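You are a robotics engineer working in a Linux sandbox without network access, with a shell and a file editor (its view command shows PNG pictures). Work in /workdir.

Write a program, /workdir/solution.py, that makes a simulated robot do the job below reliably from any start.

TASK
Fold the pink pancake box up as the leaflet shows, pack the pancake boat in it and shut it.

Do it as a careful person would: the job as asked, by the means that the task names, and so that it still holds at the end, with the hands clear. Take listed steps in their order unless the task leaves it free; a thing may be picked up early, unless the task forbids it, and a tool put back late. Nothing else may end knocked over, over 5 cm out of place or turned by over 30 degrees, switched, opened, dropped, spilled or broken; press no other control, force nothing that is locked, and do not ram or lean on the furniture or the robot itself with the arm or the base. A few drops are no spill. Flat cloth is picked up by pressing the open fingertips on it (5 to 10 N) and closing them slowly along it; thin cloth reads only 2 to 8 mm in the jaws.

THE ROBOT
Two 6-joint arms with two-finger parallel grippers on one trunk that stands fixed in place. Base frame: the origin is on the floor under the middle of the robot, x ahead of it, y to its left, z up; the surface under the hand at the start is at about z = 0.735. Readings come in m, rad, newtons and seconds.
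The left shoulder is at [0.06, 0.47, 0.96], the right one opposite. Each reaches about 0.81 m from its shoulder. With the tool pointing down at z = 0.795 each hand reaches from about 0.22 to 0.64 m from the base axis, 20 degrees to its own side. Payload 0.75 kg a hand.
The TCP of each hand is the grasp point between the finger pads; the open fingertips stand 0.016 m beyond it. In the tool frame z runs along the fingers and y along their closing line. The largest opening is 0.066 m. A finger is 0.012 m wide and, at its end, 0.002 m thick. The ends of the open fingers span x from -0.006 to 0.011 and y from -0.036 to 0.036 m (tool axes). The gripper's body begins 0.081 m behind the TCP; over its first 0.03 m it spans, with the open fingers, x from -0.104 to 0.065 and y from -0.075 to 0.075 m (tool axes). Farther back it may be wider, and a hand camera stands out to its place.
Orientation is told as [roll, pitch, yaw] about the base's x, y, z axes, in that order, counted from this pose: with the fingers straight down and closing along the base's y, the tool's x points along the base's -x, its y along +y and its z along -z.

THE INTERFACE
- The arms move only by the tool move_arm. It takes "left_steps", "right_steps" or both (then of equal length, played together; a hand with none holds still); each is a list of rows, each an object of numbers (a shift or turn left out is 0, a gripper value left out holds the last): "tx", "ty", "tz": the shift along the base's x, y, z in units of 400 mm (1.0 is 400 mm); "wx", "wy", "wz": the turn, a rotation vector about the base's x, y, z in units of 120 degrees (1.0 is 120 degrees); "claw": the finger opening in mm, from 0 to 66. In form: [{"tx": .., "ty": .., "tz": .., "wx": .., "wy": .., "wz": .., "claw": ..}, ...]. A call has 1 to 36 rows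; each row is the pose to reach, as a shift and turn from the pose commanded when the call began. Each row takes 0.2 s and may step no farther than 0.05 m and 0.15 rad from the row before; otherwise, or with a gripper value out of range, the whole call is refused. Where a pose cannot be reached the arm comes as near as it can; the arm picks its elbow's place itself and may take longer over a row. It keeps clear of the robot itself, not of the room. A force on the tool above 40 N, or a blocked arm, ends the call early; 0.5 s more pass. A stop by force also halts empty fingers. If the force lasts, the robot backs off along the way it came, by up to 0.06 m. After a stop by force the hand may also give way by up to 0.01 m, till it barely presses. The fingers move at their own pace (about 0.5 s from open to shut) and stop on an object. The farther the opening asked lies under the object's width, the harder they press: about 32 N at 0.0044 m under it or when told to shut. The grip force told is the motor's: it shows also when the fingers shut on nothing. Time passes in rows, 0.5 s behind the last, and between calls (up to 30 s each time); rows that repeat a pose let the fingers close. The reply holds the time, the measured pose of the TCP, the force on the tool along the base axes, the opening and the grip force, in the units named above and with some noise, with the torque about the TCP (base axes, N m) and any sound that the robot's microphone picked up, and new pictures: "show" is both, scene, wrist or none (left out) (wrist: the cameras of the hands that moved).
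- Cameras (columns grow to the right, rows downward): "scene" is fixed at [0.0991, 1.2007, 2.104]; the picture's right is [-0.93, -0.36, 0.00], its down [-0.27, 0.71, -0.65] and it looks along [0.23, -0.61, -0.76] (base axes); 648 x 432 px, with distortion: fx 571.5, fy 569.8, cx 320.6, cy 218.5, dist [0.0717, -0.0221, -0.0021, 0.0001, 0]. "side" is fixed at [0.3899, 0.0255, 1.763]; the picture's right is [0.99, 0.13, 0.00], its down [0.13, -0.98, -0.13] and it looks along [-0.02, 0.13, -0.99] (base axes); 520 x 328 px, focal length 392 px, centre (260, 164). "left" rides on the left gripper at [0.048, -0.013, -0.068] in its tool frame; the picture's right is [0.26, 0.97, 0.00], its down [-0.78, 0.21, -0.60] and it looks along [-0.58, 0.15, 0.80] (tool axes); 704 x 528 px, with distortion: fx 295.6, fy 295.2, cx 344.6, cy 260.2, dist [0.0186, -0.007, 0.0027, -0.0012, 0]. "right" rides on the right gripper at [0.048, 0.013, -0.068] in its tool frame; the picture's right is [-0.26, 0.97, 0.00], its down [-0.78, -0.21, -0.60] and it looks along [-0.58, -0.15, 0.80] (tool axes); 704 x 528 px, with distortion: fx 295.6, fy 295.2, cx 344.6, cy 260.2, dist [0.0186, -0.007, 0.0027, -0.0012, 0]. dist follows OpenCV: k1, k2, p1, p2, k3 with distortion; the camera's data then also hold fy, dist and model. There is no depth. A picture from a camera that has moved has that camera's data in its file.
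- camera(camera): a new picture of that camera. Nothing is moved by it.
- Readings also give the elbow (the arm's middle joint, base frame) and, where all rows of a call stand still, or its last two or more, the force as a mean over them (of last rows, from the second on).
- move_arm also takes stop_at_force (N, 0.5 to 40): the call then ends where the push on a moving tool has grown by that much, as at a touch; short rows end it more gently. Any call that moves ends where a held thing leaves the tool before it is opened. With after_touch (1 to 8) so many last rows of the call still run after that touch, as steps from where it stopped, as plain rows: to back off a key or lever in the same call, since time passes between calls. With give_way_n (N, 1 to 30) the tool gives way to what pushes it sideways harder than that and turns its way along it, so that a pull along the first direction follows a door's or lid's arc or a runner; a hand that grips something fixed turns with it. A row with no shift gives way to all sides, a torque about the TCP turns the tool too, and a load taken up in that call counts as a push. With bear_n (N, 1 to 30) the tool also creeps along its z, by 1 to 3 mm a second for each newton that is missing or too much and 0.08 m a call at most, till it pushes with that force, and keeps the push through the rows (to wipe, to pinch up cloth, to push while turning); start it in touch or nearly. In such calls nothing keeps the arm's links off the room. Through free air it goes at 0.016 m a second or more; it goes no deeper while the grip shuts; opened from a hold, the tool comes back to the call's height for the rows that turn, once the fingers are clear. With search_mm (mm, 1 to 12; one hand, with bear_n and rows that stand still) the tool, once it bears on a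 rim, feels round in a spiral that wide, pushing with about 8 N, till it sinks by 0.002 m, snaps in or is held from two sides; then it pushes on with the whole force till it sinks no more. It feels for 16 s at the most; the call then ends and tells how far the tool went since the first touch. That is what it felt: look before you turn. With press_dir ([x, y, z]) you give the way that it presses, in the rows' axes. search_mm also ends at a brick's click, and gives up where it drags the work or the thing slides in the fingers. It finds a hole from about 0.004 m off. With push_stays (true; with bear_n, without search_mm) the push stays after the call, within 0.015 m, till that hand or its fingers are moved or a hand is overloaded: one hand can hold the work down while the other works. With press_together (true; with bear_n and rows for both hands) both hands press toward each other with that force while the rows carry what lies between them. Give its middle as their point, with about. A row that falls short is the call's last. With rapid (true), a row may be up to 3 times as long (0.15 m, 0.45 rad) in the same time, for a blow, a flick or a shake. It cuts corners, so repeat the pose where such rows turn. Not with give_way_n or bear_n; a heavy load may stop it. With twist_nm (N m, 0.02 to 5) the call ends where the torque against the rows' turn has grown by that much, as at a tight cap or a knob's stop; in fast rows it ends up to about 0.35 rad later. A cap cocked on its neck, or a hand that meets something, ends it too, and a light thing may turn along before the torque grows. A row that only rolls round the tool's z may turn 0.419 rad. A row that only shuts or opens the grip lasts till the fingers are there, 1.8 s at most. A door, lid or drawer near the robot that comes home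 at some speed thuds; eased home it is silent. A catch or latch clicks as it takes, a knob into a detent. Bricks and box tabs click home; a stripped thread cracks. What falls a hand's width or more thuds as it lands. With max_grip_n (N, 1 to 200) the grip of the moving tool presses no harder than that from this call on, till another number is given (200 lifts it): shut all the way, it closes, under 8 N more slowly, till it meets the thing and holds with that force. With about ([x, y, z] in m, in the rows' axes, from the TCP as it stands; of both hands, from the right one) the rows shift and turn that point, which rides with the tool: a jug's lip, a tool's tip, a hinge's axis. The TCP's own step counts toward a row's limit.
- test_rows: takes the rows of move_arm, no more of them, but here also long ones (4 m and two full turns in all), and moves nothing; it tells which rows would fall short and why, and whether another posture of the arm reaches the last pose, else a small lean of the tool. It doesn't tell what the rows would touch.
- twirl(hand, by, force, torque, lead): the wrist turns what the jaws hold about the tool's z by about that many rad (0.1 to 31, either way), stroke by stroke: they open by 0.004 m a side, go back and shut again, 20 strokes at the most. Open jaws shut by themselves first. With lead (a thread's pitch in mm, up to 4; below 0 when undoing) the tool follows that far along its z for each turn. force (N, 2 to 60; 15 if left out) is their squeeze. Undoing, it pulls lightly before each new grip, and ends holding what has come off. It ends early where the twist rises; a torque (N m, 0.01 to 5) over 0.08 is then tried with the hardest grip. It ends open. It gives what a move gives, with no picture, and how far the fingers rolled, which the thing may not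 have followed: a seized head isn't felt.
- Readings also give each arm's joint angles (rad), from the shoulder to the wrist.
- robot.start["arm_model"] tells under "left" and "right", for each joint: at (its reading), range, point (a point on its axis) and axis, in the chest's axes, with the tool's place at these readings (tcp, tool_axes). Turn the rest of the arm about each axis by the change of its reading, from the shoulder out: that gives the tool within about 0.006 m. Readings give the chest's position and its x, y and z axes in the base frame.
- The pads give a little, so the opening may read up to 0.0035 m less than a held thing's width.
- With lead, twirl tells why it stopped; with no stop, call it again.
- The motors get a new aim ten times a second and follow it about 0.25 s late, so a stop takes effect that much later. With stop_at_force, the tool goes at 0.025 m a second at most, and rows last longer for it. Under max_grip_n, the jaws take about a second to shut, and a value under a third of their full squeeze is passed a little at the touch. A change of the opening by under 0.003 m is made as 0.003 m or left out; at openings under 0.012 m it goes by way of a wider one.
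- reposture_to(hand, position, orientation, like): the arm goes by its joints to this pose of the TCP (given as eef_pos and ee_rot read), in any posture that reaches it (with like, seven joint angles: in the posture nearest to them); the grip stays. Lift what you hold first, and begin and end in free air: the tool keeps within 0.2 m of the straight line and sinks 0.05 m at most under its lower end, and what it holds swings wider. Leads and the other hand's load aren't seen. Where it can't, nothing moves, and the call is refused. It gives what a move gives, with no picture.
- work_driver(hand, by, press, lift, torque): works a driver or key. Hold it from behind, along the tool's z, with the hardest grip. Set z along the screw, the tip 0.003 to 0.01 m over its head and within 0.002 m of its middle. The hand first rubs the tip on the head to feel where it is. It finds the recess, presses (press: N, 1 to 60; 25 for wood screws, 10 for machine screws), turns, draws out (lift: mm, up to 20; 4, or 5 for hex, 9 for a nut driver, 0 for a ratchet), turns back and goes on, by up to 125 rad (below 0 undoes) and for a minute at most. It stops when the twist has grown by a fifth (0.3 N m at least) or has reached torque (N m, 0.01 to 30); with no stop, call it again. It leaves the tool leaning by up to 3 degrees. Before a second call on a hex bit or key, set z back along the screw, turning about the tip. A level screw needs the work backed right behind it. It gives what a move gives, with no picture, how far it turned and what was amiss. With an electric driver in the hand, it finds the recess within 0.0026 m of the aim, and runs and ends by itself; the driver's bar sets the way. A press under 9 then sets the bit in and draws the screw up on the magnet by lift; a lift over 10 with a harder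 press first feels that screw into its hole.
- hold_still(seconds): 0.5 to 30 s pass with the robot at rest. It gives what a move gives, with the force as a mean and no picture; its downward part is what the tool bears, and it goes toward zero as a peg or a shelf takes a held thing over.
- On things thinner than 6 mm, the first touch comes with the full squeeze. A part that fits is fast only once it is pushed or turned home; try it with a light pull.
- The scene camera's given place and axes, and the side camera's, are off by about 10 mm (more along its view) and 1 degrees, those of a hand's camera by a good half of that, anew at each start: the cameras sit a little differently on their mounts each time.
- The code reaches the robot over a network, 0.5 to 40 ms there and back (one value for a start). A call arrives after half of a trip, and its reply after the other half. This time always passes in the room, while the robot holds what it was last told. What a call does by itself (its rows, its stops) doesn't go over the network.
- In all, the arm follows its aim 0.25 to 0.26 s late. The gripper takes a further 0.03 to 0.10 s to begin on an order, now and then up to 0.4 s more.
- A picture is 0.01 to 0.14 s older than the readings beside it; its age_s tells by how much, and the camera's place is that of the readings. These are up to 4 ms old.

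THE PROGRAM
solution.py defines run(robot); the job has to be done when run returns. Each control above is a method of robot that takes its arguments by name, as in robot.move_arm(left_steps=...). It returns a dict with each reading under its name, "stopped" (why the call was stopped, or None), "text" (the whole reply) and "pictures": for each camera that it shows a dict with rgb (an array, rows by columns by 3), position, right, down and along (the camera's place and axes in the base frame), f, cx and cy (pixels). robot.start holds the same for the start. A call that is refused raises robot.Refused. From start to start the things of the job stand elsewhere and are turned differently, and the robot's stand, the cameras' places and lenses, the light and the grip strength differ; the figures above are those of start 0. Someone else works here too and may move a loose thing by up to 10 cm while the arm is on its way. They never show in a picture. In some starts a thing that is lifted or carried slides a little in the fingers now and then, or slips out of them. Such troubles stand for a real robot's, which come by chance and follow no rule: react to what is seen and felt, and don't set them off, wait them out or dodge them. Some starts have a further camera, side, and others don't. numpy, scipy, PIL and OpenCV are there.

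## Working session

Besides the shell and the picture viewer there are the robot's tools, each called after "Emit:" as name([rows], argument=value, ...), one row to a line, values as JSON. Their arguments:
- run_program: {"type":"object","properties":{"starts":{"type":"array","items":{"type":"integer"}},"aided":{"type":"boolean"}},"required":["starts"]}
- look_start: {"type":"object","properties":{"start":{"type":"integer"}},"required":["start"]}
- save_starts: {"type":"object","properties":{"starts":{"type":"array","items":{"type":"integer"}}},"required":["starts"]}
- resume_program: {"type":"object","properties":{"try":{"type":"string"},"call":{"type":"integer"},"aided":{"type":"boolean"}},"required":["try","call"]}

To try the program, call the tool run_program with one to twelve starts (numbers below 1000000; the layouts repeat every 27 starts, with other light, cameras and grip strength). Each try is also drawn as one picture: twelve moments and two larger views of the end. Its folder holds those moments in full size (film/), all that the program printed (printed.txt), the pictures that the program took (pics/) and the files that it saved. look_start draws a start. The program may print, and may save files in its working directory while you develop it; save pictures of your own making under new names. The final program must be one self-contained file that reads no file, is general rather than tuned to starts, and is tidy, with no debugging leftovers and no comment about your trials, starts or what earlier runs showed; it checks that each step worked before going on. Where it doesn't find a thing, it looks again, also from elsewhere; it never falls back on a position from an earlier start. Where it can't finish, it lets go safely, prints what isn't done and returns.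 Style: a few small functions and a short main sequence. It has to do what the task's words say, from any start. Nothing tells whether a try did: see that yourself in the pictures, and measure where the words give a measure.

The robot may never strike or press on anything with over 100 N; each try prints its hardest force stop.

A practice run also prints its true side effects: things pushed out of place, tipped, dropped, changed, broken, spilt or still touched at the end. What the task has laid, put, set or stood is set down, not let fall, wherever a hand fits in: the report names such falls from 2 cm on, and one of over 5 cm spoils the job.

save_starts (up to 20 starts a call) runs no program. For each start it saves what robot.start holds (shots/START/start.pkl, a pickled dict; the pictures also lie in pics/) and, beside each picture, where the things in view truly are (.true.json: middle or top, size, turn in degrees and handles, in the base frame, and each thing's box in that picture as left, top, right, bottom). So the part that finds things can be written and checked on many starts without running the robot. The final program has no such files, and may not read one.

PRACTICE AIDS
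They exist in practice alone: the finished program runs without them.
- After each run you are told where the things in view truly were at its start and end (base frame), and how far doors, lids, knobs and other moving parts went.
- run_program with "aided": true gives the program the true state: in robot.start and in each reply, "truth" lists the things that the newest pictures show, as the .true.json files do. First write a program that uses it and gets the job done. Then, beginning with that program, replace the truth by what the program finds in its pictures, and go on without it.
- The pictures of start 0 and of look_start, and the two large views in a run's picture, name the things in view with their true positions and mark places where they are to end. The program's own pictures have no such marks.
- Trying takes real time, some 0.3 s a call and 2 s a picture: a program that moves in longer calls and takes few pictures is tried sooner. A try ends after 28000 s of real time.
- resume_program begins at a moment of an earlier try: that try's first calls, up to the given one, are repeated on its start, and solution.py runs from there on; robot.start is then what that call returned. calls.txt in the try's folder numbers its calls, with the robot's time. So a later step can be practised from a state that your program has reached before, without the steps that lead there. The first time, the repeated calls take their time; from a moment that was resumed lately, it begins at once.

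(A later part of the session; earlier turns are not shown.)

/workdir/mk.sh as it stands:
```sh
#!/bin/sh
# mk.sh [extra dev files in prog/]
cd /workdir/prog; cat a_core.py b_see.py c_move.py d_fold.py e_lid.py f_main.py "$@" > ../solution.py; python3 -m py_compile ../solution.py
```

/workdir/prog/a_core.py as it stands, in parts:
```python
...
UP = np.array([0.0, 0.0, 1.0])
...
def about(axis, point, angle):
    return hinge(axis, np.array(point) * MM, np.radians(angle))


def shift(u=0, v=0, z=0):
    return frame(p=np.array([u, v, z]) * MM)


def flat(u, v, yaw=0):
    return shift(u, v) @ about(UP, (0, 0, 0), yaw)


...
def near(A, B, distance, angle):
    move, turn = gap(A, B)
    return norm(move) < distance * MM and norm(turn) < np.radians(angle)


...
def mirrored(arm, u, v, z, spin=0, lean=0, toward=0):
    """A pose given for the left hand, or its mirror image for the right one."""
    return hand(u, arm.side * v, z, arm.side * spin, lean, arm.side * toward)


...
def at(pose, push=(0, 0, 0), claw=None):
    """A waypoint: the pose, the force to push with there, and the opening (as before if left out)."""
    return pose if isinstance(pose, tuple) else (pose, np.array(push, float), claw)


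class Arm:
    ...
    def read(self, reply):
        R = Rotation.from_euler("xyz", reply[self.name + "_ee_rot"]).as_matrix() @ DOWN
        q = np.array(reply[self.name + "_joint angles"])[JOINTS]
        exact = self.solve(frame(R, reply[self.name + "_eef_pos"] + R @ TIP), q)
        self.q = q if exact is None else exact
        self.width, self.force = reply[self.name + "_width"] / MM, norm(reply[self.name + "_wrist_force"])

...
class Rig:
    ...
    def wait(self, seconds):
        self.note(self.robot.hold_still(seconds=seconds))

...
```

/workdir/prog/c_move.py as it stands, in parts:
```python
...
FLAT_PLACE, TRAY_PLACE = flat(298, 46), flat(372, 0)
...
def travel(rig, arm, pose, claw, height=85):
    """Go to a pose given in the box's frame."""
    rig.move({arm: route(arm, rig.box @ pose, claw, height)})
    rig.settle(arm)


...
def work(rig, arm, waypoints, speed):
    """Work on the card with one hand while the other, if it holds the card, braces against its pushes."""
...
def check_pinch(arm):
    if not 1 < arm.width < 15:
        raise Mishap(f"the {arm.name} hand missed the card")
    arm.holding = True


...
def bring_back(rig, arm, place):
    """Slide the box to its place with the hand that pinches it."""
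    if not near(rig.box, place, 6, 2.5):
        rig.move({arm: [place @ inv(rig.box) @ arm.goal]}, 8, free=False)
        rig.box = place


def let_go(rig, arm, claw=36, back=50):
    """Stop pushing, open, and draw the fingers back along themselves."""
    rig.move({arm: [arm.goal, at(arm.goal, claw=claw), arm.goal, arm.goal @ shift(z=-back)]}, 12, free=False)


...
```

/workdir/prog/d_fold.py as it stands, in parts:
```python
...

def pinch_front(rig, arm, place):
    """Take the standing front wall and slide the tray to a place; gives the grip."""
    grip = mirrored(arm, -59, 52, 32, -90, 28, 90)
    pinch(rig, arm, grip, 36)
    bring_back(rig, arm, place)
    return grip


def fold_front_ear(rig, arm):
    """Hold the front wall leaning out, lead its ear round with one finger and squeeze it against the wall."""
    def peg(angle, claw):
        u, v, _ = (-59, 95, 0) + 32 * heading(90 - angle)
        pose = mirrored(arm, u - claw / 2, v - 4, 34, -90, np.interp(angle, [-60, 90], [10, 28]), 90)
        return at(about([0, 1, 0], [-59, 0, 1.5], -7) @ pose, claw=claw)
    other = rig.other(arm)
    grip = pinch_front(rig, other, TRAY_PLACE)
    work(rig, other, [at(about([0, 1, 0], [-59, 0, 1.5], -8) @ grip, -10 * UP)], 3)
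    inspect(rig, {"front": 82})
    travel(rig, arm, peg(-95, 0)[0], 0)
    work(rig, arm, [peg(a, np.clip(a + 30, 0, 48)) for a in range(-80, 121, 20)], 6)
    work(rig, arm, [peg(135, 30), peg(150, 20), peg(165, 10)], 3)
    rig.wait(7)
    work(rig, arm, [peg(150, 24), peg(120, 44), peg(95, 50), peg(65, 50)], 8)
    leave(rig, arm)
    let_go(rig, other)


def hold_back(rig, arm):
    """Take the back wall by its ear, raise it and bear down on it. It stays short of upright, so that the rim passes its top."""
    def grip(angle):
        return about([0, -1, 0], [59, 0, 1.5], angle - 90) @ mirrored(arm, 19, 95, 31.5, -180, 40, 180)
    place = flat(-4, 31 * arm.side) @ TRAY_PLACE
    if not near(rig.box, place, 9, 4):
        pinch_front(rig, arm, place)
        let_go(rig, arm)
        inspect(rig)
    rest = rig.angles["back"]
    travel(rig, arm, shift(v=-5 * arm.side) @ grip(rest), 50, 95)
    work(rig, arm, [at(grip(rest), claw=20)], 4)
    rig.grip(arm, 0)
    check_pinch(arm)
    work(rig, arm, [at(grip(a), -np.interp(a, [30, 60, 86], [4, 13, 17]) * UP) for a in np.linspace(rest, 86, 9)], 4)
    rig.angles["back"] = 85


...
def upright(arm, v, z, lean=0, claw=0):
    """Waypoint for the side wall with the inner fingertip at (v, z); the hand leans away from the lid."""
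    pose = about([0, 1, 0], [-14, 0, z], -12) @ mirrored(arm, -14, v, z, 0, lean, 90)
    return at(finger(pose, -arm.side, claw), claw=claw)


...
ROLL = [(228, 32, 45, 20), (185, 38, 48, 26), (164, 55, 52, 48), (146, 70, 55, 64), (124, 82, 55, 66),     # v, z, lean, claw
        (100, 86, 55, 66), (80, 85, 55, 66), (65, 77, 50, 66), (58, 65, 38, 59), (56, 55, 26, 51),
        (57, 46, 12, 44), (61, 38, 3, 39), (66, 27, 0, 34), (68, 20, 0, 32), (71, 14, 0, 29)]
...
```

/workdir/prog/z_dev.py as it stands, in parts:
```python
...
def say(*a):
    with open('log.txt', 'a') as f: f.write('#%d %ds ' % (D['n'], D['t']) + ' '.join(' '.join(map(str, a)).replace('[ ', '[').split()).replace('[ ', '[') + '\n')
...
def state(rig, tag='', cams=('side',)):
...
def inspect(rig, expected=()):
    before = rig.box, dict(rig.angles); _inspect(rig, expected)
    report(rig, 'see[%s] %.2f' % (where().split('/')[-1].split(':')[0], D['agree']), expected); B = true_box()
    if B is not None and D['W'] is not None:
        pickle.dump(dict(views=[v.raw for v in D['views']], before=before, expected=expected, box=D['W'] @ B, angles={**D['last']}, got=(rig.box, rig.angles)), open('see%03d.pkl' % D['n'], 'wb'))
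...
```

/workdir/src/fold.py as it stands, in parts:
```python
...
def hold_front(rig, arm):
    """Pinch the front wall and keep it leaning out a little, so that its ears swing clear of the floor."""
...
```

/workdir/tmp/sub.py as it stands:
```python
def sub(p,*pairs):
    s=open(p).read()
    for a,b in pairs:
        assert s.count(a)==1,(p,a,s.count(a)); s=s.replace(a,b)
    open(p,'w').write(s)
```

Emit:
run_program(starts=[213,216,218,207], aided=true)

```text
start 213: the program ran to its end; ended at 909 s after 386 calls; force stops 1, the hardest at 44 N; side effects: none; picture: runs/086_start213/film.png
truly, at the start (base frame, m): pink pancake box middle [0.324, 0.067, 0.736], turned -84.0 degrees; pancake boat middle [0.491, -0.21, 0.753], turned 121.0 degrees; pink pancake box inside top [0.328, 0.068, 0.738], turned -84.0 degrees; pink pancake box back wall middle [0.411, 0.076, 0.736], turned to -0.0 degrees (shut 90.0, open 0.0); pink pancake box left outer wall middle [0.31, 0.194, 0.736], turned to -0.0 degrees (shut 90.0, open 0.0); pink pancake box front wall middle [0.236, 0.058, 0.736], turned to 0.0 degrees (shut 90.0, open 0.0); pink pancake box left back ear middle [0.397, 0.197, 0.736], turned to 0.0 degrees (shut 90.0, open 0.0); pink pancake box left wall top middle [0.307, 0.226, 0.736], turned to 0.0 degrees (shut 90.0, open 0.0); pink pancake box left front ear middle [0.225, 0.178, 0.736], turned to -0.0 degrees (shut 90.0, open 0.0); pink pancake box left inner wall middle [0.303, 0.258, 0.736], turned to 0.0 degrees (shut 90.0, open 0.0); pink pancake box right outer wall middle [0.337, -0.06, 0.736], turned to -0.0 degrees (shut 90.0, open 0.0); pink pancake box lid middle [0.497, 0.086, 0.736], turned to -0.0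 degrees (shut 90.0, open 0.0); pink pancake box right back ear middle [0.423, -0.044, 0.736], turned to 0.0 degrees (shut 90.0, open 0.0); pink pancake box left lid wing middle [0.487, 0.193, 0.736], turned to 0.0 degrees (shut 90.0, open 0.0); pink pancake box right front ear middle [0.25, -0.062, 0.736], turned to -0.0 degrees (shut 90.0, open 0.0); pink pancake box right wall top middle [0.34, -0.092, 0.736], turned to 0.0 degrees (shut 90.0, open 0.0)
truly, at the end (base frame, m): pink pancake box middle [0.36, 0.026, 0.737], turned -91.0 degrees; pancake boat middle [0.468, -0.265, 0.753], turned 89.0 degrees; pink pancake box inside top [0.364, 0.026, 0.738], turned -91.0 degrees; pink pancake box right inner wall middle [0.358, -0.083, 0.8], turned to 75.5 degrees (shut 90.0, open 0.0); pink pancake box right wall top middle [0.358, -0.109, 0.785], turned to 29.5 degrees (shut 90.0, open 0.0); pink pancake box right outer wall middle [0.358, -0.09, 0.759], turned to 51.6 degrees (shut 90.0, open 0.0); pink pancake box right front ear middle [0.326, -0.069, 0.763], turned to 89.3 degrees (shut 90.0, open 0.0); pink pancake box left front ear middle [0.328, 0.116, 0.763], turned to 101.0 degrees (shut 90.0, open 0.0); pink pancake box left back ear middle [0.422, 0.12, 0.775], turned to 90.4 degrees (shut 90.0, open 0.0); pink pancake box right back ear middle [0.419, -0.07, 0.775], turned to 90.0 degrees (shut 90.0, open 0.0); pink pancake box left wall top middle [0.362, 0.186, 0.737], turned to 0.1 degrees (shut 90.0, open 0.0); pink pancake box left inner wall middle [0.362, 0.218, 0.737], turned to -0.0 degrees (shut 90.0, open 0.0); pink pancake box left outer wall middle [0.361, 0.154, 0.737], turned to 0.6 degrees (shut 90.0, open 0.0); pink pancake box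 left lid wing middle [0.516, 0.132, 0.8], turned to 0.0 degrees (shut 90.0, open 0.0); pink pancake box right lid wing middle [0.513, -0.084, 0.8], turned to -1.3 degrees (shut 90.0, open 0.0); pink pancake box front wall middle [0.301, 0.027, 0.765], turned to 91.9 degrees (shut 90.0, open 0.0)
truly, parts that move: pink pancake box back wall turns from 90 (shut) to 0 (open) degrees: -0 at the start, -0 to 91.3 on the way, 43.4 at the end; pink pancake box left outer wall turns from 90 (shut) to 0 (open) degrees: -0 at the start, -0 to 0.9 on the way, 0.6 at the end; pink pancake box front wall turns from 90 (shut) to 0 (open) degrees: 0 at the start, 0 to 160.3 on the way, 91.9 at the end; pink pancake box left back ear turns from 90 (shut) to 0 (open) degrees: 0 at the start, 0 to 172 on the way, 90.4 at the end; pink pancake box left wall top turns from 90 (shut) to 0 (open) degrees: 0 at the start, 0 to 0.1 on the way, 0.1 at the end; pink pancake box left front ear turns from 90 (shut) to 0 (open) degrees: -0 at the start, -76.2 to 170.2 on the way, 101 at the end; pink pancake box left inner wall turns from 90 (shut) to 0 (open) degrees: 0 at the start, 0 to 0 on the way, -0 at the end; pink pancake box right outer wall turns from 90 (shut) to 0 (open) degrees: -0 at the start, -0 to 90.8 on the way, 51.6 at the end
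Letting go: the right tabs did not click
Letting go: stopped in row 23 (right hand): the force on the tool passed its limit at 44 N (the readings are from after the stop); the commanded pose is now the measured one
Letting go: the right tabs did not click
Letting go: fold side failed three times

start 216: the program ran to its end; ended at 871 s after 370 calls; force stops 0; side effects: none; picture: runs/086_start216/film.png
truly, at the start (base frame, m): pink pancake box middle [0.329, 0.236, 0.736], turned -98.0 degrees; pancake boat middle [0.503, -0.078, 0.753], turned -80.0 degrees; pink pancake box inside top [0.333, 0.235, 0.738], turned -98.0 degrees; pink pancake box right inner wall middle [0.302, 0.046, 0.736], turned to 0.0 degrees (shut 90.0, open 0.0); pink pancake box right wall top middle [0.307, 0.078, 0.736], turned to 0.0 degrees (shut 90.0, open 0.0); pink pancake box left outer wall middle [0.347, 0.362, 0.736], turned to -0.0 degrees (shut 90.0, open 0.0); pink pancake box right back ear middle [0.398, 0.104, 0.736], turned to 0.0 degrees (shut 90.0, open 0.0); pink pancake box left back ear middle [0.432, 0.344, 0.736], turned to 0.0 degrees (shut 90.0, open 0.0); pink pancake box right outer wall middle [0.311, 0.11, 0.736], turned to -0.0 degrees (shut 90.0, open 0.0); pink pancake box left wall top middle [0.352, 0.394, 0.736], turned to 0.0 degrees (shut 90.0, open 0.0); pink pancake box left inner wall middle [0.356, 0.426, 0.736], turned to 0.0 degrees (shut 90.0, open 0.0); pink pancake box back wall middle [0.417, 0.224, 0.736], turned to -0.0 degrees (shut 90.0, open 0.0); pink pancake box left front ear middle [0.26, 0.368, 0.736], turned to -0.0 degrees (shut 90.0, open 0.0); pink pancake box right lid wing middle [0.488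, 0.104, 0.736], turned to 0.0 degrees (shut 90.0, open 0.0); pink pancake box front wall middle [0.242, 0.248, 0.736], turned to 0.0 degrees (shut 90.0, open 0.0); pink pancake box left lid wing middle [0.518, 0.319, 0.736], turned to 0.0 degrees (shut 90.0, open 0.0)
truly, at the end (base frame, m): pink pancake box middle [0.364, 0.038, 0.737], turned -87.0 degrees; pancake boat middle [0.473, -0.261, 0.753], turned -89.0 degrees; pink pancake box inside top [0.368, 0.038, 0.738], turned -87.0 degrees; pink pancake box right inner wall middle [0.371, -0.071, 0.8], turned to 74.7 degrees (shut 90.0, open 0.0); pink pancake box right wall top middle [0.372, -0.097, 0.786], turned to 30.2 degrees (shut 90.0, open 0.0); pink pancake box right outer wall middle [0.371, -0.079, 0.759], turned to 51.7 degrees (shut 90.0, open 0.0); pink pancake box right front ear middle [0.338, -0.059, 0.763], turned to 89.3 degrees (shut 90.0, open 0.0); pink pancake box left back ear middle [0.42, 0.136, 0.775], turned to 88.6 degrees (shut 90.0, open 0.0); pink pancake box left front ear middle [0.327, 0.126, 0.763], turned to 100.7 degrees (shut 90.0, open 0.0); pink pancake box right back ear middle [0.431, -0.054, 0.775], turned to 90.0 degrees (shut 90.0, open 0.0); pink pancake box left wall top middle [0.355, 0.197, 0.737], turned to 0.1 degrees (shut 90.0, open 0.0); pink pancake box left inner wall middle [0.354, 0.229, 0.737], turned to -0.0 degrees (shut 90.0, open 0.0); pink pancake box left outer wall middle [0.357, 0.165, 0.737], turned to 0.5 degrees (shut 90.0, open 0.0); pink pancake box left lid wing middle [0.513, 0.154, 0.799], turned to 0.1 degrees (shut 90.0, open 0.0); pink pancake box right lid wing middle [0.526, -0.062, 0.799], turned to -1.3 degrees (shut 90.0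, open 0.0); pink pancake box front wall middle [0.307, 0.034, 0.765], turned to 91.9 degrees (shut 90.0, open 0.0)
truly, parts that move: pink pancake box right inner wall turns from 90 (shut) to 0 (open) degrees: 0 at the start, 0 to 128.3 on the way, 74.7 at the end; pink pancake box right wall top turns from 90 (shut) to 0 (open) degrees: 0 at the start, -1 to 65 on the way, 30.2 at the end; pink pancake box left outer wall turns from 90 (shut) to 0 (open) degrees: -0 at the start, -0 to 0.9 on the way, 0.5 at the end; pink pancake box right back ear turns from 90 (shut) to 0 (open) degrees: 0 at the start, 0 to 172 on the way, 90 at the end; pink pancake box left back ear turns from 90 (shut) to 0 (open) degrees: 0 at the start, 0 to 172 on the way, 88.6 at the end; pink pancake box right outer wall turns from 90 (shut) to 0 (open) degrees: -0 at the start, -0 to 90.8 on the way, 51.7 at the end; pink pancake box left wall top turns from 90 (shut) to 0 (open) degrees: 0 at the start, 0 to 0.2 on the way, 0.1 at the end; pink pancake box left inner wall turns from 90 (shut) to 0 (open) degrees: 0 at the start, 0 to 0 on the way, -0 at the end
Letting go: the right tabs did not click
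Letting go: the right flap, the back wall or the lid is not ready
Letting go: the right tabs did not click
Letting go: fold side failed three times

start 218: the program ran to its end; ended at 910 s after 396 calls; force stops 1, the hardest at 40 N; side effects: none; picture: runs/086_start218/film.png
truly, at the start (base frame, m): pink pancake box middle [0.41, 0.187, 0.736], turned -61.0 degrees; pancake boat middle [0.556, -0.137, 0.753], turned 1.0 degrees; pink pancake box inside top [0.414, 0.189, 0.738], turned -61.0 degrees; pink pancake box left lid wing middle [0.511, 0.367, 0.736], turned to 0.0 degrees (shut 90.0, open 0.0); pink pancake box left back ear middle [0.427, 0.335, 0.736], turned to 0.0 degrees (shut 90.0, open 0.0); pink pancake box left outer wall middle [0.348, 0.298, 0.736], turned to -0.0 degrees (shut 90.0, open 0.0); pink pancake box lid middle [0.563, 0.272, 0.736], turned to -0.0 degrees (shut 90.0, open 0.0); pink pancake box left wall top middle [0.332, 0.326, 0.736], turned to 0.0 degrees (shut 90.0, open 0.0); pink pancake box back wall middle [0.487, 0.23, 0.736], turned to -0.0 degrees (shut 90.0, open 0.0); pink pancake box left inner wall middle [0.317, 0.354, 0.736], turned to 0.0 degrees (shut 90.0, open 0.0); pink pancake box tuck flap middle [0.635, 0.312, 0.736], turned to -0.0 degrees (shut 90.0, open 0.0); beater jar middle [0.585, -0.545, 0.791], turned -90.0 degrees; pink pancake box left front ear middle [0.276, 0.25, 0.736], turned to -0.0 degrees (shut 90.0, open 0.0); pink pancake box right lid wing middle [0.617, 0.178, 0.736], turned to 0.0 degrees (shut 90.0, open 0.0); pink pancake box right back ear middle [0.545, 0.124, 0.736], turned to 0.0 degrees (shut 90.0, open 0.0); pink pancake box front wall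 middle [0.334, 0.144, 0.736], turned to 0.0 degrees (shut 90.0, open 0.0)
truly, at the end (base frame, m): pink pancake box middle [0.366, 0.028, 0.765], turned -90.0 degrees; pancake boat middle [0.47, -0.263, 0.753], turned 89.0 degrees; pink pancake box inside top [0.37, 0.028, 0.764], turned -90.0 degrees; pink pancake box left front ear middle [0.35, 0.118, 0.805], turned to 100.6 degrees (shut 90.0, open 0.0); pink pancake box right inner wall middle [0.397, -0.082, 0.82], turned to 74.7 degrees (shut 90.0, open 0.0); pink pancake box right wall top middle [0.39, -0.107, 0.807], turned to 31.0 degrees (shut 90.0, open 0.0); pink pancake box right front ear middle [0.351, -0.067, 0.805], turned to 89.4 degrees (shut 90.0, open 0.0); pink pancake box front wall middle [0.329, 0.028, 0.819], turned to 90.6 degrees (shut 90.0, open 0.0); pink pancake box right outer wall middle [0.377, -0.089, 0.785], turned to 51.0 degrees (shut 90.0, open 0.0); pink pancake box left outer wall middle [0.366, 0.156, 0.766], turned to 0.5 degrees (shut 90.0, open 0.0); pink pancake box left wall top middle [0.366, 0.188, 0.766], turned to 0.1 degrees (shut 90.0, open 0.0); pink pancake box left inner wall middle [0.366, 0.22, 0.766], turned to -0.0 degrees (shut 90.0, open 0.0); pink pancake box left back ear middle [0.437, 0.122, 0.77], turned to 91.7 degrees (shut 90.0, open 0.0); pink pancake box right back ear middle [0.437, -0.067, 0.769], turned to 90.0 degrees (shut 90.0, open 0.0); pink pancake box back wall middle [0.446, 0.028, 0.745], turned to 44.8 degrees (shut 90.0, open 0.0); pink pancake box left lid wing middle [0.532, 0.137, 0.747], turned to 0.3 degrees (shut 90.0, open 0.0)
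truly, parts that move: pink pancake box left lid wing turns from 90 (shut) to 0 (open) degrees: 0 at the start, 0 to 0.4 on the way, 0.3 at the end; pink pancake box left back ear turns from 90 (shut) to 0 (open) degrees: 0 at the start, 0 to 172 on the way, 91.7 at the end; pink pancake box left outer wall turns from 90 (shut) to 0 (open) degrees: -0 at the start, -0 to 1.6 on the way, 0.5 at the end; pink pancake box lid turns from 90 (shut) to 0 (open) degrees: -0 at the start, -45.5 to -0 on the way, -21.3 at the end; pink pancake box left wall top turns from 90 (shut) to 0 (open) degrees: 0 at the start, 0 to 0.1 on the way, 0.1 at the end; pink pancake box back wall turns from 90 (shut) to 0 (open) degrees: -0 at the start, -0 to 92.3 on the way, 44.8 at the end; pink pancake box left inner wall turns from 90 (shut) to 0 (open) degrees: 0 at the start, 0 to 0 on the way, -0 at the end; pink pancake box tuck flap turns from 90 (shut) to 0 (open) degrees: -0 at the start, -0 to -0 on the way, -0 at the end
Letting go: the right tabs did not click
Letting go: stopped in row 23 (right hand): the force on the tool passed its limit at 40 N (the readings are from after the stop); the commanded pose is now the measured one
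Letting go: the right tabs did not click
Letting go: the box does not look as it should

start 207: the program ran to its end; ended at 877 s after 373 calls; force stops 0; side effects: none; picture: runs/086_start207/film.png
truly, at the start (base frame, m): pink pancake box middle [0.332, 0.184, 0.736], turned -99.0 degrees; pancake boat middle [0.511, -0.114, 0.753], turned -112.0 degrees; pink pancake box inside top [0.336, 0.184, 0.738], turned -99.0 degrees; pink pancake box left back ear middle [0.436, 0.29, 0.736], turned to 0.0 degrees (shut 90.0, open 0.0); pink pancake box right inner wall middle [0.302, -0.005, 0.736], turned to 0.0 degrees (shut 90.0, open 0.0); pink pancake box right wall top middle [0.307, 0.026, 0.736], turned to 0.0 degrees (shut 90.0, open 0.0); pink pancake box left wall top middle [0.357, 0.342, 0.736], turned to 0.0 degrees (shut 90.0, open 0.0); pink pancake box left inner wall middle [0.362, 0.374, 0.736], turned to 0.0 degrees (shut 90.0, open 0.0); pink pancake box left outer wall middle [0.352, 0.31, 0.736], turned to -0.0 degrees (shut 90.0, open 0.0); pink pancake box right outer wall middle [0.312, 0.058, 0.736], turned to -0.0 degrees (shut 90.0, open 0.0); pink pancake box right front ear middle [0.227, 0.078, 0.736], turned to -0.0 degrees (shut 90.0, open 0.0); pink pancake box left lid wing middle [0.522, 0.264, 0.736], turned to 0.0 degrees (shut 90.0, open 0.0); pink pancake box right back ear middle [0.399, 0.051, 0.736], turned to 0.0 degrees (shut 90.0, open 0.0); pink pancake box left front ear middle [0.265, 0.317, 0.736], turned to -0.0 degrees (shut 90.0, open 0.0); pink pancake box back wall middle [0.419, 0.171, 0.736], turned to -0.0 degrees (shut 90.0, open 0.0); pink pancake box lid middle [0.504, 0.157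, 0.736], turned to -0.0 degrees (shut 90.0, open 0.0)
truly, at the end (base frame, m): pink pancake box middle [0.361, 0.034, 0.736], turned -87.0 degrees; pancake boat middle [0.47, -0.26, 0.753], turned -90.0 degrees; pink pancake box inside top [0.365, 0.034, 0.738], turned -87.0 degrees; pink pancake box right inner wall middle [0.366, -0.075, 0.8], turned to 75.1 degrees (shut 90.0, open 0.0); pink pancake box right wall top middle [0.367, -0.101, 0.785], turned to 29.9 degrees (shut 90.0, open 0.0); pink pancake box right outer wall middle [0.366, -0.082, 0.759], turned to 51.5 degrees (shut 90.0, open 0.0); pink pancake box right front ear middle [0.333, -0.063, 0.763], turned to 89.3 degrees (shut 90.0, open 0.0); pink pancake box left front ear middle [0.324, 0.122, 0.763], turned to 100.4 degrees (shut 90.0, open 0.0); pink pancake box left back ear middle [0.418, 0.131, 0.775], turned to 90.4 degrees (shut 90.0, open 0.0); pink pancake box right back ear middle [0.427, -0.058, 0.775], turned to 90.0 degrees (shut 90.0, open 0.0); pink pancake box left wall top middle [0.353, 0.194, 0.737], turned to 0.1 degrees (shut 90.0, open 0.0); pink pancake box left inner wall middle [0.352, 0.225, 0.737], turned to -0.0 degrees (shut 90.0, open 0.0); pink pancake box left outer wall middle [0.355, 0.161, 0.737], turned to 0.3 degrees (shut 90.0, open 0.0); pink pancake box left lid wing middle [0.511, 0.149, 0.8], turned to 0.0 degrees (shut 90.0, open 0.0); pink pancake box right lid wing middle [0.521, -0.067, 0.799], turned to -1.3 degrees (shut 90.0, open 0.0); pink pancake box front wall middle [0.303, 0.031, 0.765], turned to 91.9 degrees (shut 90.0, open 0.0)
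truly, parts that move: pink pancake box left back ear turns from 90 (shut) to 0 (open) degrees: 0 at the start, 0 to 172 on the way, 90.4 at the end; pink pancake box right inner wall turns from 90 (shut) to 0 (open) degrees: 0 at the start, 0 to 130.5 on the way, 75.1 at the end; pink pancake box right wall top turns from 90 (shut) to 0 (open) degrees: 0 at the start, -1.4 to 64.4 on the way, 29.9 at the end; pink pancake box left wall top turns from 90 (shut) to 0 (open) degrees: 0 at the start, 0 to 0.1 on the way, 0.1 at the end; pink pancake box left inner wall turns from 90 (shut) to 0 (open) degrees: 0 at the start, 0 to 0 on the way, -0 at the end; pink pancake box left outer wall turns from 90 (shut) to 0 (open) degrees: -0 at the start, -0 to 0.9 on the way, 0.3 at the end; pink pancake box right outer wall turns from 90 (shut) to 0 (open) degrees: -0 at the start, -0 to 90.8 on the way, 51.5 at the end; pink pancake box right front ear turns from 90 (shut) to 0 (open) degrees: -0 at the start, -75.2 to 170 on the way, 89.3 at the end
Letting go: the right tabs did not click
Letting go: the right flap, the back wall or the lid is not ready
Letting go: the right tabs did not click
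Letting go: fold side failed three times
```

```bash
cd /workdir; for s in 213 216 218 207; do echo $s; sed -n '/STEP 7/,/RECOVER/p' runs/086_start$s/log.txt | cut -c1-130 | sed 's/err [^ ]* //'; done; cat > prog/x.py <<'E'
RESUME,STOP=('086_start218',7),7
def hold_back(rig, arm):
    def grip(angle):
        return about([0, -1, 0], [59, 0, 1.5], angle - 90) @ mirrored(arm, 19, 95, 31.5, -180, 40, 180)
    rest = rig.angles["back"]
    travel(rig, arm, shift(v=-5 * arm.side) @ grip(rest), 50, 95)
    work(rig, arm, [at(grip(rest), claw=20)], 4)
    rig.grip(arm, 0)
    check_pinch(arm)
    bring_back(rig, arm, flat(0, 28 * arm.side) @ TRAY_PLACE)
    work(rig, arm, [at(grip(a), -np.interp(a, [30, 60, 90], [4, 13, 17]) * UP) for a in np.linspace(rest, 90, 9)], 4)
    rig.angles["back"] = 89
def roll_side(rig, arm):
    way, rig.clicks = [upright(arm, *step) for step in ROLL], 0
    travel(rig, arm, way[0][0], way[0][2])
    for k in (0, 3, 5, 7, 9, 11, 13):
        j = {0: 3, 13: 15}.get(k, k + 2)
        work(rig, arm, way[k:j], 5); state(rig, 'r%d' % j, ('side', 'scene', 'left', 'right'))
    raise SystemExit
E
./mk.sh z_dev.py x.py; grep "STEP 7" runs/086_start218/log.txt
```

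```text
213
#234 552s STEP 7 fold_side
#245 571s see[hold_back] 0.98 box 367,30,-0.8 err -0.1,-0.0,-0.1
#254 589s see[fold_side] 0.99 box 367,32,0.4 b=89(90)
#263 616s see[fold_side] 0.97 box 365,32,0.8 lid=-21(-23)
#273 656s see[fold_side] 0.97 box 362,34,-0.2 RW=32 RR=-1(1) RI=1(8)
#296 709s see[fold_side] 0.96 box 360,33,-0.4 RW=62(52) RR=100(36) RI=94(69)
#296 709s RECOVER the right tabs did not click
216
#234 559s STEP 7 fold_side
#245 577s see[hold_back] 0.99 box 368,30,-0.7 f=89(90)
#254 596s see[fold_side] 0.99 box 370,33,2.3 b=90(91)
#260 621s see[fold_side] 0.99 box 369,33,2.0 lid=-22(-24)
#272 663s see[fold_side] 0.99 box 368,34,1.2 RW=33 RR=-11(1) RI=11(8)
#294 715s see[fold_side] 0.99 box 368,34,1.4 RW=62(52) RR=88(35) RI=107(70)
#294 715s RECOVER the right tabs did not click
218
#234 540s STEP 7 fold_side
#245 559s see[hold_back] 0.99 box 368,32,-0.1 err -0.2,-0.4,0.1
#253 577s see[fold_side] 0.99 box 367,32,1.0 b=91(92)
#262 604s see[fold_side] 0.98 box 367,33,0.4 lid=-24(-24)
#273 645s see[fold_side] 0.96 box 365,34,-0.3 RW=32 RR=-11(1) RI=15(11)
#295 697s see[fold_side] 0.97 box 365,34,-0.9 RW=53(52) RR=44(35) RI=60(71)
#295 697s RECOVER the right tabs did not click
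207
#234 538s STEP 7 fold_side
#243 555s see[hold_back] 0.99 box 368,30,-0.4 err -0.8,0.5,0.1
#252 574s see[fold_side] 0.99 box 370,33,1.3 b=89(90)
#261 602s see[fold_side] 0.98 box 369,33,1.0 lid=-22(-22)
#272 643s see[fold_side] 0.99 box 366,34,0.2 RW=32 RR=-3(1) RI=7(9)
#295 697s see[fold_side] 0.99 box 366,35,0.4 RW=53(52) RR=41(35) RI=62(71)
#295 697s RECOVER the right tabs did not click
#234 540s STEP 7 fold_side
```

Emit:
resume_program(try="086_start218", call=234, aided=true)

```text
start 218: the program ran to its end; ended at 653 s after 65 calls; force stops 0; side effects: pancake box left back ear is still touched; pancake box right inner is still touched; pancake box left front ear is still touched; picture: runs/087_start218/film.png
truly, at the start (base frame, m): pink pancake box middle [0.41, 0.187, 0.736], turned -61.0 degrees; pancake boat middle [0.556, -0.137, 0.753], turned 1.0 degrees; pink pancake box inside top [0.414, 0.189, 0.738], turned -61.0 degrees; pink pancake box left lid wing middle [0.511, 0.367, 0.736], turned to 0.0 degrees (shut 90.0, open 0.0); pink pancake box left back ear middle [0.427, 0.335, 0.736], turned to 0.0 degrees (shut 90.0, open 0.0); pink pancake box left outer wall middle [0.348, 0.298, 0.736], turned to -0.0 degrees (shut 90.0, open 0.0); pink pancake box lid middle [0.563, 0.272, 0.736], turned to -0.0 degrees (shut 90.0, open 0.0); pink pancake box left wall top middle [0.332, 0.326, 0.736], turned to 0.0 degrees (shut 90.0, open 0.0); pink pancake box back wall middle [0.487, 0.23, 0.736], turned to -0.0 degrees (shut 90.0, open 0.0); pink pancake box left inner wall middle [0.317, 0.354, 0.736], turned to 0.0 degrees (shut 90.0, open 0.0); pink pancake box tuck flap middle [0.635, 0.312, 0.736], turned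 to -0.0 degrees (shut 90.0, open 0.0); beater jar middle [0.585, -0.545, 0.791], turned -90.0 degrees; pink pancake box left front ear middle [0.276, 0.25, 0.736], turned to -0.0 degrees (shut 90.0, open 0.0); pink pancake box right lid wing middle [0.617, 0.178, 0.736], turned to 0.0 degrees (shut 90.0, open 0.0); pink pancake box right back ear middle [0.545, 0.124, 0.736], turned to 0.0 degrees (shut 90.0, open 0.0); pink pancake box front wall middle [0.334, 0.144, 0.736], turned to 0.0 degrees (shut 90.0, open 0.0)
truly, at the end (base frame, m): pink pancake box middle [0.367, 0.028, 0.736], turned -92.0 degrees; pancake boat middle [0.47, -0.263, 0.753], turned 89.0 degrees; pink pancake box inside top [0.371, 0.028, 0.738], turned -92.0 degrees; pink pancake box right inner wall middle [0.364, -0.053, 0.768], turned to 60.8 degrees (shut 90.0, open 0.0); pink pancake box right outer wall middle [0.364, -0.07, 0.766], turned to 89.2 degrees (shut 90.0, open 0.0); pink pancake box right front ear middle [0.329, -0.065, 0.766], turned to 90.4 degrees (shut 90.0, open 0.0); pink pancake box left back ear middle [0.403, 0.121, 0.765], turned to 93.4 degrees (shut 90.0, open 0.0); pink pancake box right wall top middle [0.364, -0.067, 0.794], turned to 96.7 degrees (shut 90.0, open 0.0); pink pancake box right back ear middle [0.398, -0.067, 0.765], turned to 90.6 degrees (shut 90.0, open 0.0); pink pancake box left front ear middle [0.333, 0.118, 0.766], turned to 104.7 degrees (shut 90.0, open 0.0); pink pancake box left outer wall middle [0.37, 0.156, 0.737], turned to 0.6 degrees (shut 90.0, open 0.0); pink pancake box left wall top middle [0.371, 0.188, 0.737], turned to 0.1 degrees (shut 90.0, open 0.0); pink pancake box front wall middle [0.305, 0.03, 0.765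], turned to 85.6 degrees (shut 90.0, open 0.0); pink pancake box left lid wing middle [0.453, 0.134, 0.849], turned to 0.4 degrees (shut 90.0, open 0.0); pink pancake box back wall middle [0.427, 0.027, 0.766], turned to 87.5 degrees (shut 90.0, open 0.0); pink pancake box left inner wall middle [0.372, 0.22, 0.737], turned to -0.0 degrees (shut 90.0, open 0.0)
truly, parts that move: pink pancake box left lid wing turns from 90 (shut) to 0 (open) degrees: 0 at the start, 0 to 0.4 on the way, 0.4 at the end; pink pancake box left back ear turns from 90 (shut) to 0 (open) degrees: 0 at the start, 0 to 172 on the way, 93.4 at the end; pink pancake box left outer wall turns from 90 (shut) to 0 (open) degrees: -0 at the start, -0 to 0.9 on the way, 0.6 at the end; pink pancake box lid turns from 90 (shut) to 0 (open) degrees: -0 at the start, -38.1 to -0 on the way, -19.9 at the end; pink pancake box left wall top turns from 90 (shut) to 0 (open) degrees: 0 at the start, 0 to 0.1 on the way, 0.1 at the end; pink pancake box back wall turns from 90 (shut) to 0 (open) degrees: -0 at the start, -0 to 87.5 on the way, 87.5 at the end; pink pancake box left inner wall turns from 90 (shut) to 0 (open) degrees: 0 at the start, 0 to 0 on the way, -0 at the end; pink pancake box tuck flap turns from 90 (shut) to 0 (open) degrees: -0 at the start, -0 to -0 on the way, -0 at the end
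```

```bash
cd /workdir; cat runs/087_start218/log.txt | cut -c1-200
```

```text
#234 0s STEP 7 fold_side
#243 559s see[fold_side] 0.99 box 372,31,1.6 err -0.9,0.5,0.7 TILT 1 b=85(86)
#251 586s see[fold_side] 0.98 box 371,31,0.7 err -0.5,-0.9,0.3 lid=-21(-20)
#261 626s see[fold_side] 0.96 box 367,32,-0.4 err -1.0,-0.7,0.4 RW=31 RR=4(1) RI=-1(11)
#269 639s r3 moved 1,1,-0.9 t0 LbE=93 RI=12 LfE=104 RR=3 RW=40 b=87 RfE=100 RbE=102 f=85 |l [25 93 32] e[1 2 1] F[2 0 26] w2.0 |r [-9 -180 35] e[1 -1 -1] F[-3 -3 3] w47.8
#274 642s r5 moved 1,1,-0.9 t0 RW=67 |l [25 93 32] e[1 2 1] F[2 -1 28] w2.0 |r [-8 -145 52] e[0 -2 -3] F[0 -1 -6] w64.0
#279 644s r7 moved 1,1,-0.9 t0 RR=15 RW=91 RI=22 RbE=107 |l [25 93 32] e[1 2 1] F[2 0 26] w2.0 |r [-6 -103 56] e[3 -4 -2] F[-4 -9 4] w63.8
#284 647s r9 moved 1,1,-0.9 t0 RR=61 RbE=105 |l [25 93 32] e[1 2 1] F[2 -1 26] w2.0 |r [-5 -81 50] e[5 0 3] F[2 0 -1] w58.0
#289 649s r11 moved 1,1,-0.9 t0 RR=85 RI=25 |l [25 93 32] e[1 2 1] F[2 -2 25] w2.0 |r [-9 -77 45] e[4 1 3] F[-3 -5 4] w43.9
#294 651s r13 moved 1,1,-0.9 t0 RI=45 RR=95 RfE=94 RbE=94 |l [25 93 32] e[1 2 1] F[2 -2 26] w2.0 |r [-10 -81 31] e[4 2 4] F[-3 -6 5] w33.3
#299 652s r15 moved 1,1,-0.9 t0 RI=61 RfE=90 RbE=91 |l [24 93 32] e[1 1 1] F[1 -1 26] w2.0 |r [-12 -85 15] e[2 1 1] F[1 1 4] w28.9
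#299 652s STOP
```

```bash
cd /workdir; python3 - <<'E'
exec(open('tmp/sub.py').read())
sub('prog/d_fold.py',
('''def pinch_front(rig, arm, place):
    """Take the standing front wall and slide the tray to a place; gives the grip."""
''','''def hold_front(rig, arm, place):
    """Take the standing front wall, slide the tray to a place, lean the wall out and bear down on it."""
'''),
('''    return grip


def fold_front_ear''','''    work(rig, arm, [at(about([0, 1, 0], [-59, 0, 1.5], -8) @ grip, -10 * UP)], 3)


def fold_front_ear'''),
('''    grip = pinch_front(rig, other, TRAY_PLACE)
    work(rig, other, [at(about([0, 1, 0], [-59, 0, 1.5], -8) @ grip, -10 * UP)], 3)
''','''    hold_front(rig, other, TRAY_PLACE)
'''),
('''    """Take the back wall by its ear, raise it and bear down on it. It stays short of upright, so that the rim passes its top."""
''','''    """Fetch the tray and leave its front wall leaning out of the rim's way; then stand the back wall up by its ear and bear down."""
'''),
('''    place = flat(-4, 31 * arm.side) @ TRAY_PLACE
    if not near(rig.box, place, 9, 4):
        pinch_front(rig, arm, place)
        let_go(rig, arm)
        inspect(rig)
''','''    hold_front(rig, arm, flat(-2, 30 * arm.side) @ TRAY_PLACE)
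    rig.wait(5)
    let_go(rig, arm)
    inspect(rig, {"front": 85})
'''),
('''[30, 60, 86], [4, 13, 17]) * UP) for a in np.linspace(rest, 86, 9)], 4)
    rig.angles["back"] = 85
''','''[30, 60, 90], [4, 13, 17]) * UP) for a in np.linspace(rest, 90, 9)], 4)
    rig.angles["back"] = 87
'''))
E
cat > prog/x.py <<'E'
RESUME,STOP=('086_start218',7),8
_roll = roll_side
def roll_side(rig, arm):
    state(rig, 'pre', ('side', 'scene', 'left', 'right')); _roll(rig, arm)
E
./mk.sh z_dev.py x.py
```

```text
(no output)
```

Emit:
resume_program(try="086_start218", call=234, aided=true)

```text
start 218: the program ran to its end; ended at 856 s after 124 calls; force stops 0; side effects: none; picture: runs/088_start218/film.png
truly, at the start (base frame, m): pink pancake box middle [0.41, 0.187, 0.736], turned -61.0 degrees; pancake boat middle [0.556, -0.137, 0.753], turned 1.0 degrees; pink pancake box inside top [0.414, 0.189, 0.738], turned -61.0 degrees; pink pancake box left lid wing middle [0.511, 0.367, 0.736], turned to 0.0 degrees (shut 90.0, open 0.0); pink pancake box left back ear middle [0.427, 0.335, 0.736], turned to 0.0 degrees (shut 90.0, open 0.0); pink pancake box left outer wall middle [0.348, 0.298, 0.736], turned to -0.0 degrees (shut 90.0, open 0.0); pink pancake box lid middle [0.563, 0.272, 0.736], turned to -0.0 degrees (shut 90.0, open 0.0); pink pancake box left wall top middle [0.332, 0.326, 0.736], turned to 0.0 degrees (shut 90.0, open 0.0); pink pancake box back wall middle [0.487, 0.23, 0.736], turned to -0.0 degrees (shut 90.0, open 0.0); pink pancake box left inner wall middle [0.317, 0.354, 0.736], turned to 0.0 degrees (shut 90.0, open 0.0); pink pancake box tuck flap middle [0.635, 0.312, 0.736], turned to -0.0 degrees (shut 90.0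, open 0.0); beater jar middle [0.585, -0.545, 0.791], turned -90.0 degrees; pink pancake box left front ear middle [0.276, 0.25, 0.736], turned to -0.0 degrees (shut 90.0, open 0.0); pink pancake box right lid wing middle [0.617, 0.178, 0.736], turned to 0.0 degrees (shut 90.0, open 0.0); pink pancake box right back ear middle [0.545, 0.124, 0.736], turned to 0.0 degrees (shut 90.0, open 0.0); pink pancake box front wall middle [0.334, 0.144, 0.736], turned to 0.0 degrees (shut 90.0, open 0.0)
truly, at the end (base frame, m): pink pancake box middle [0.371, -0.009, 0.736], turned -91.0 degrees; pancake boat middle [0.47, -0.263, 0.753], turned 89.0 degrees; pink pancake box inside top [0.375, -0.009, 0.738], turned -91.0 degrees; pink pancake box right wall top middle [0.369, -0.104, 0.795], turned to 89.3 degrees (shut 90.0, open 0.0); pink pancake box left wall top middle [0.373, 0.086, 0.795], turned to 89.8 degrees (shut 90.0, open 0.0); pink pancake box right lid wing middle [0.451, -0.118, 0.849], turned to -1.2 degrees (shut 90.0, open 0.0); pink pancake box left lid wing middle [0.453, 0.098, 0.849], turned to 0.3 degrees (shut 90.0, open 0.0); pink pancake box right outer wall middle [0.369, -0.107, 0.766], turned to 89.5 degrees (shut 90.0, open 0.0); pink pancake box left front ear middle [0.339, 0.087, 0.765], turned to 89.8 degrees (shut 90.0, open 0.0); pink pancake box right front ear middle [0.336, -0.103, 0.765], turned to 89.6 degrees (shut 90.0, open 0.0); pink pancake box left outer wall middle [0.373, 0.09, 0.766], turned to 89.5 degrees (shut 90.0, open 0.0); pink pancake box right inner wall middle [0.37, -0.1, 0.766], turned to 90.0 degrees (shut 90.0, open 0.0); pink pancake box left inner wall middle [0.372, 0.083, 0.766], turned to 89.5 degrees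 (shut 90.0, open 0.0); pink pancake box right back ear middle [0.403, -0.104, 0.765], turned to 89.6 degrees (shut 90.0, open 0.0); pink pancake box left back ear middle [0.406, 0.086, 0.765], turned to 89.8 degrees (shut 90.0, open 0.0); pink pancake box lid middle [0.451, -0.01, 0.848], turned to -20.1 degrees (shut 90.0, open 0.0)
truly, parts that move: pink pancake box left lid wing turns from 90 (shut) to 0 (open) degrees: 0 at the start, 0 to 0.4 on the way, 0.3 at the end; pink pancake box left back ear turns from 90 (shut) to 0 (open) degrees: 0 at the start, 0 to 101 on the way, 89.8 at the end; pink pancake box left outer wall turns from 90 (shut) to 0 (open) degrees: -0 at the start, -0 to 90.8 on the way, 89.5 at the end; pink pancake box lid turns from 90 (shut) to 0 (open) degrees: -0 at the start, -39.9 to -0 on the way, -20.1 at the end; pink pancake box left wall top turns from 90 (shut) to 0 (open) degrees: 0 at the start, 0 to 98.4 on the way, 89.8 at the end; pink pancake box back wall turns from 90 (shut) to 0 (open) degrees: -0 at the start, -0 to 89 on the way, 89 at the end; pink pancake box left inner wall turns from 90 (shut) to 0 (open) degrees: 0 at the start, 0 to 102.1 on the way, 89.5 at the end; pink pancake box tuck flap turns from 90 (shut) to 0 (open) degrees: -0 at the start, -0 to -0 on the way, -0 at the end
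```

```bash
cd /workdir; cat runs/088_start218/log.txt | cut -c1-200
```

```text
#234 0s STEP 7 fold_side
#245 562s see[hold_back] 0.98 box 368,31,-0.3 err -0.1,0.1,0.4 f=80(82)
#254 582s see[fold_side] 0.99 box 368,34,1.0 err -1.5,1.6,1.2 TILT 1 b=87(87)
#263 610s see[fold_side] 0.97 box 365,33,-0.1 err -0.6,-0.8,0.7 lid=-23(-21)
#274 651s see[fold_side] 0.98 box 363,34,-1.1 err -0.8,-0.5,0.2 LbE=85(93) RW=31 RR=-3(1) RI=8(11)
#278 651s pre moved 1,0,-0.2 t0 LbE=93 LfE=104 b=88 f=85 RI=11 lid=-21 RfE=100 |l [24 93 33] e[1 1 1] F[2 -2 27] w2.0 |r [-15 -151 149] e[0 1 -1] F[-4 -4 -2] w65.7
#284 677s STOPPED achieve:1304/fold_side:1050/roll_side:1492/roll_side:1008 stopped in row 4 (right hand): the held thing left the tool; the commanded pose is now the measured one
#292 686s SOUND heard: click, click
#296 696s see[fold_side] 0.97 box 362,36,-2.9 err 0.8,0.4,0.1 LbE=85(94) RW=88(90) RR=90(81) RI=90(98)
#306 725s see[achieve] 0.98 box 357,35,-4.1 err -1.6,0.1,-0.5 LbE=85(95) RfE=90(90) RbE=90(90) RW=89(90) RR=90(90) RI=90(90)
#306 725s STEP 8 fold_side
#315 743s see[fold_side] 0.98 box 371,-0,-0.4 err -0.9,0.1,-0.2 LbE=84(95)
#328 784s see[fold_side] 0.98 box 371,-2,-0.4 err -1.0,0.7,0.3 LW=28 LR=0(4) LI=11(11)
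#332 784s pre moved 1,-1,-0.3 t0 RI=90 RW=90 RfE=90 RR=90 RbE=90 f=88 LI=11 LR=4 LfE=101 |l [-27 151 150] e[0 0 0] F[0 1 -3] w66.0 |r [-14 -96 25] e[-1 -2 0] F[2 2 10] w8.5
#338 810s STOPPED achieve:1304/fold_side:1050/roll_side:1492/roll_side:1008 stopped in row 4 (left hand): the held thing left the tool; the commanded pose is now the measured one
#343 814s SOUND heard: click, click
#350 829s see[fold_side] 0.98 box 372,-3,-0.1 err -0.8,-0.8,0.6 LfE=104(90) LW=89(90) LR=85(82) LI=90(97)
#358 855s see[achieve] 0.96 box 371,-4,-0.5 err -1.0,0.1,0.2 LW=90(90) LR=90(90) LI=90(90)
#358 855s STOP
```

```bash
cd /workdir; cat > prog/x.py <<'E'
RESUME,STOP=('073_start43',11),11
_shut = shut
def shut(rig, arm):
    _shut(rig, arm); inspect(rig, {"lid": 90, "tuck": 90}); say('AGAIN'); rig.angles['lid'] = 80; _shut(rig, arm)
E
./mk.sh z_dev.py x.py
```

```text
(no output)
```

Emit:
resume_program(try="073_start43", call=392, aided=true)

```text
start 43: the program ran to its end; ended at 1133 s after 71 calls; force stops 0; side effects: none; picture: runs/089_start43/film.png
truly, at the start (base frame, m): pink pancake box middle [0.315, 0.027, 0.736], turned -66.0 degrees; pancake boat middle [0.492, -0.247, 0.753], turned 1.0 degrees; pink pancake box inside top [0.319, 0.029, 0.738], turned -66.0 degrees; pink pancake box back wall middle [0.396, 0.063, 0.736], turned to -0.0 degrees (shut 90.0, open 0.0); pink pancake box left back ear middle [0.346, 0.173, 0.736], turned to 0.0 degrees (shut 90.0, open 0.0); pink pancake box left outer wall middle [0.264, 0.144, 0.736], turned to -0.0 degrees (shut 90.0, open 0.0); pink pancake box left wall top middle [0.251, 0.173, 0.736], turned to 0.0 degrees (shut 90.0, open 0.0); pink pancake box lid middle [0.475, 0.097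, 0.736], turned to -0.0 degrees (shut 90.0, open 0.0); pink pancake box front wall middle [0.235, -0.008, 0.736], turned to 0.0 degrees (shut 90.0, open 0.0); pink pancake box left lid wing middle [0.432, 0.197, 0.736], turned to 0.0 degrees (shut 90.0, open 0.0); pink pancake box left front ear middle [0.187, 0.103, 0.736], turned to -0.0 degrees (shut 90.0, open 0.0); pink pancake box left inner wall middle [0.238, 0.203, 0.736], turned to 0.0 degrees (shut 90.0, open 0.0); pink pancake box right back ear middle [0.443, -0.049, 0.736], turned to 0.0 degrees (shut 90.0, open 0.0); pink pancake box right outer wall middle [0.367, -0.09, 0.736], turned to -0.0 degrees (shut 90.0, open 0.0); pink pancake box right lid wing middle [0.52, -0.001, 0.736], turned to 0.0 degrees (shut 90.0, open 0.0); pink pancake box right inner wall middle [0.392, -0.148, 0.736], turned to 0.0 degrees (shut 90.0, open 0.0)
truly, at the end (base frame, m): pink pancake box middle [0.374, 0.002, 0.736], turned -94.0 degrees; pancake boat middle [0.39, -0.001, 0.756], turned 85.0 degrees; pink pancake box inside top [0.378, 0.002, 0.738], turned -94.0 degrees; pink pancake box right wall top middle [0.369, -0.093, 0.795], turned to 89.7 degrees (shut 90.0, open 0.0); pink pancake box left wall top middle [0.38, 0.097, 0.795], turned to 88.6 degrees (shut 90.0, open 0.0); pink pancake box left front ear middle [0.347, 0.099, 0.764], turned to 89.5 degrees (shut 90.0, open 0.0); pink pancake box right lid wing middle [0.369, -0.085, 0.771], turned to 87.7 degrees (shut 90.0, open 0.0); pink pancake box right outer wall middle [0.368, -0.096, 0.766], turned to 89.6 degrees (shut 90.0, open 0.0); pink pancake box right inner wall middle [0.369, -0.089, 0.766], turned to 90.7 degrees (shut 90.0, open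 0.0); pink pancake box left lid wing middle [0.38, 0.09, 0.771], turned to 88.9 degrees (shut 90.0, open 0.0); pink pancake box left outer wall middle [0.381, 0.101, 0.766], turned to 89.5 degrees (shut 90.0, open 0.0); pink pancake box left inner wall middle [0.38, 0.094, 0.766], turned to 90.7 degrees (shut 90.0, open 0.0); pink pancake box right back ear middle [0.401, -0.094, 0.764], turned to 90.0 degrees (shut 90.0, open 0.0); pink pancake box left back ear middle [0.413, 0.095, 0.764], turned to 89.5 degrees (shut 90.0, open 0.0); pink pancake box lid middle [0.375, 0.002, 0.793], turned to 91.1 degrees (shut 90.0, open 0.0); pink pancake box tuck flap middle [0.318, 0.006, 0.765], turned to 88.4 degrees (shut 90.0, open 0.0)
truly, parts that move: pink pancake box back wall turns from 90 (shut) to 0 (open) degrees: -0 at the start, -0 to 91.3 on the way, 90.8 at the end; pink pancake box left back ear turns from 90 (shut) to 0 (open) degrees: 0 at the start, 0 to 172 on the way, 89.5 at the end; pink pancake box left outer wall turns from 90 (shut) to 0 (open) degrees: -0 at the start, -0 to 90.7 on the way, 89.5 at the end; pink pancake box left wall top turns from 90 (shut) to 0 (open) degrees: 0 at the start, 0 to 98.6 on the way, 88.6 at the end; pink pancake box lid turns from 90 (shut) to 0 (open) degrees: -0 at the start, -37.9 to 91.5 on the way, 91.1 at the end; pink pancake box front wall turns from 90 (shut) to 0 (open) degrees: 0 at the start, 0 to 159.4 on the way, 89.4 at the end; pink pancake box left lid wing turns from 90 (shut) to 0 (open) degrees: 0 at the start, -0.1 to 90.3 on the way, 88.9 at the end; pink pancake box left front ear turns from 90 (shut) to 0 (open) degrees: -0 at the start, -73.2 to 169.1 on the way, 89.5 at the end
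```

```bash
cd /workdir; cat runs/089_start43/log.txt | cut -c1-200
```

```text
#392 0s STEP 11 shut
#400 947s see[shut] 0.96 box 368,-7,-0.3 err -1.4,-2.7,-0.6 lid=65(63)
#411 986s see[lower_lid] 0.97 box 371,-6,-1.1 err -0.0,-3.2,-0.8 lid=53(52) tuck=54(52)
#428 1040s see[shut] 0.94 box 377,-1,-4.7 err 0.2,-1.0,-0.4 lid=88(91) tuck=89
#438 1064s see[shut] 0.93 box 377,-1,-4.5 err 0.1,-0.7,-0.3 lid=96(91) tuck=90
#438 1064s AGAIN
#447 1081s see[shut] 0.94 box 377,-2,-4.7 err 0.5,-2.0,-0.4 tuck=90(89)
#456 1111s see[shut] 0.94 box 378,-3,-4.7 err 0.2,-0.7,-0.4 lid=90(92) tuck=90
#463 1132s see[achieve] 0.94 box 378,-3,-4.6 err 0.5,-0.4,-0.3 lid=88(91) tuck=90
#463 1132s DONE holds 16/26 16/25
```

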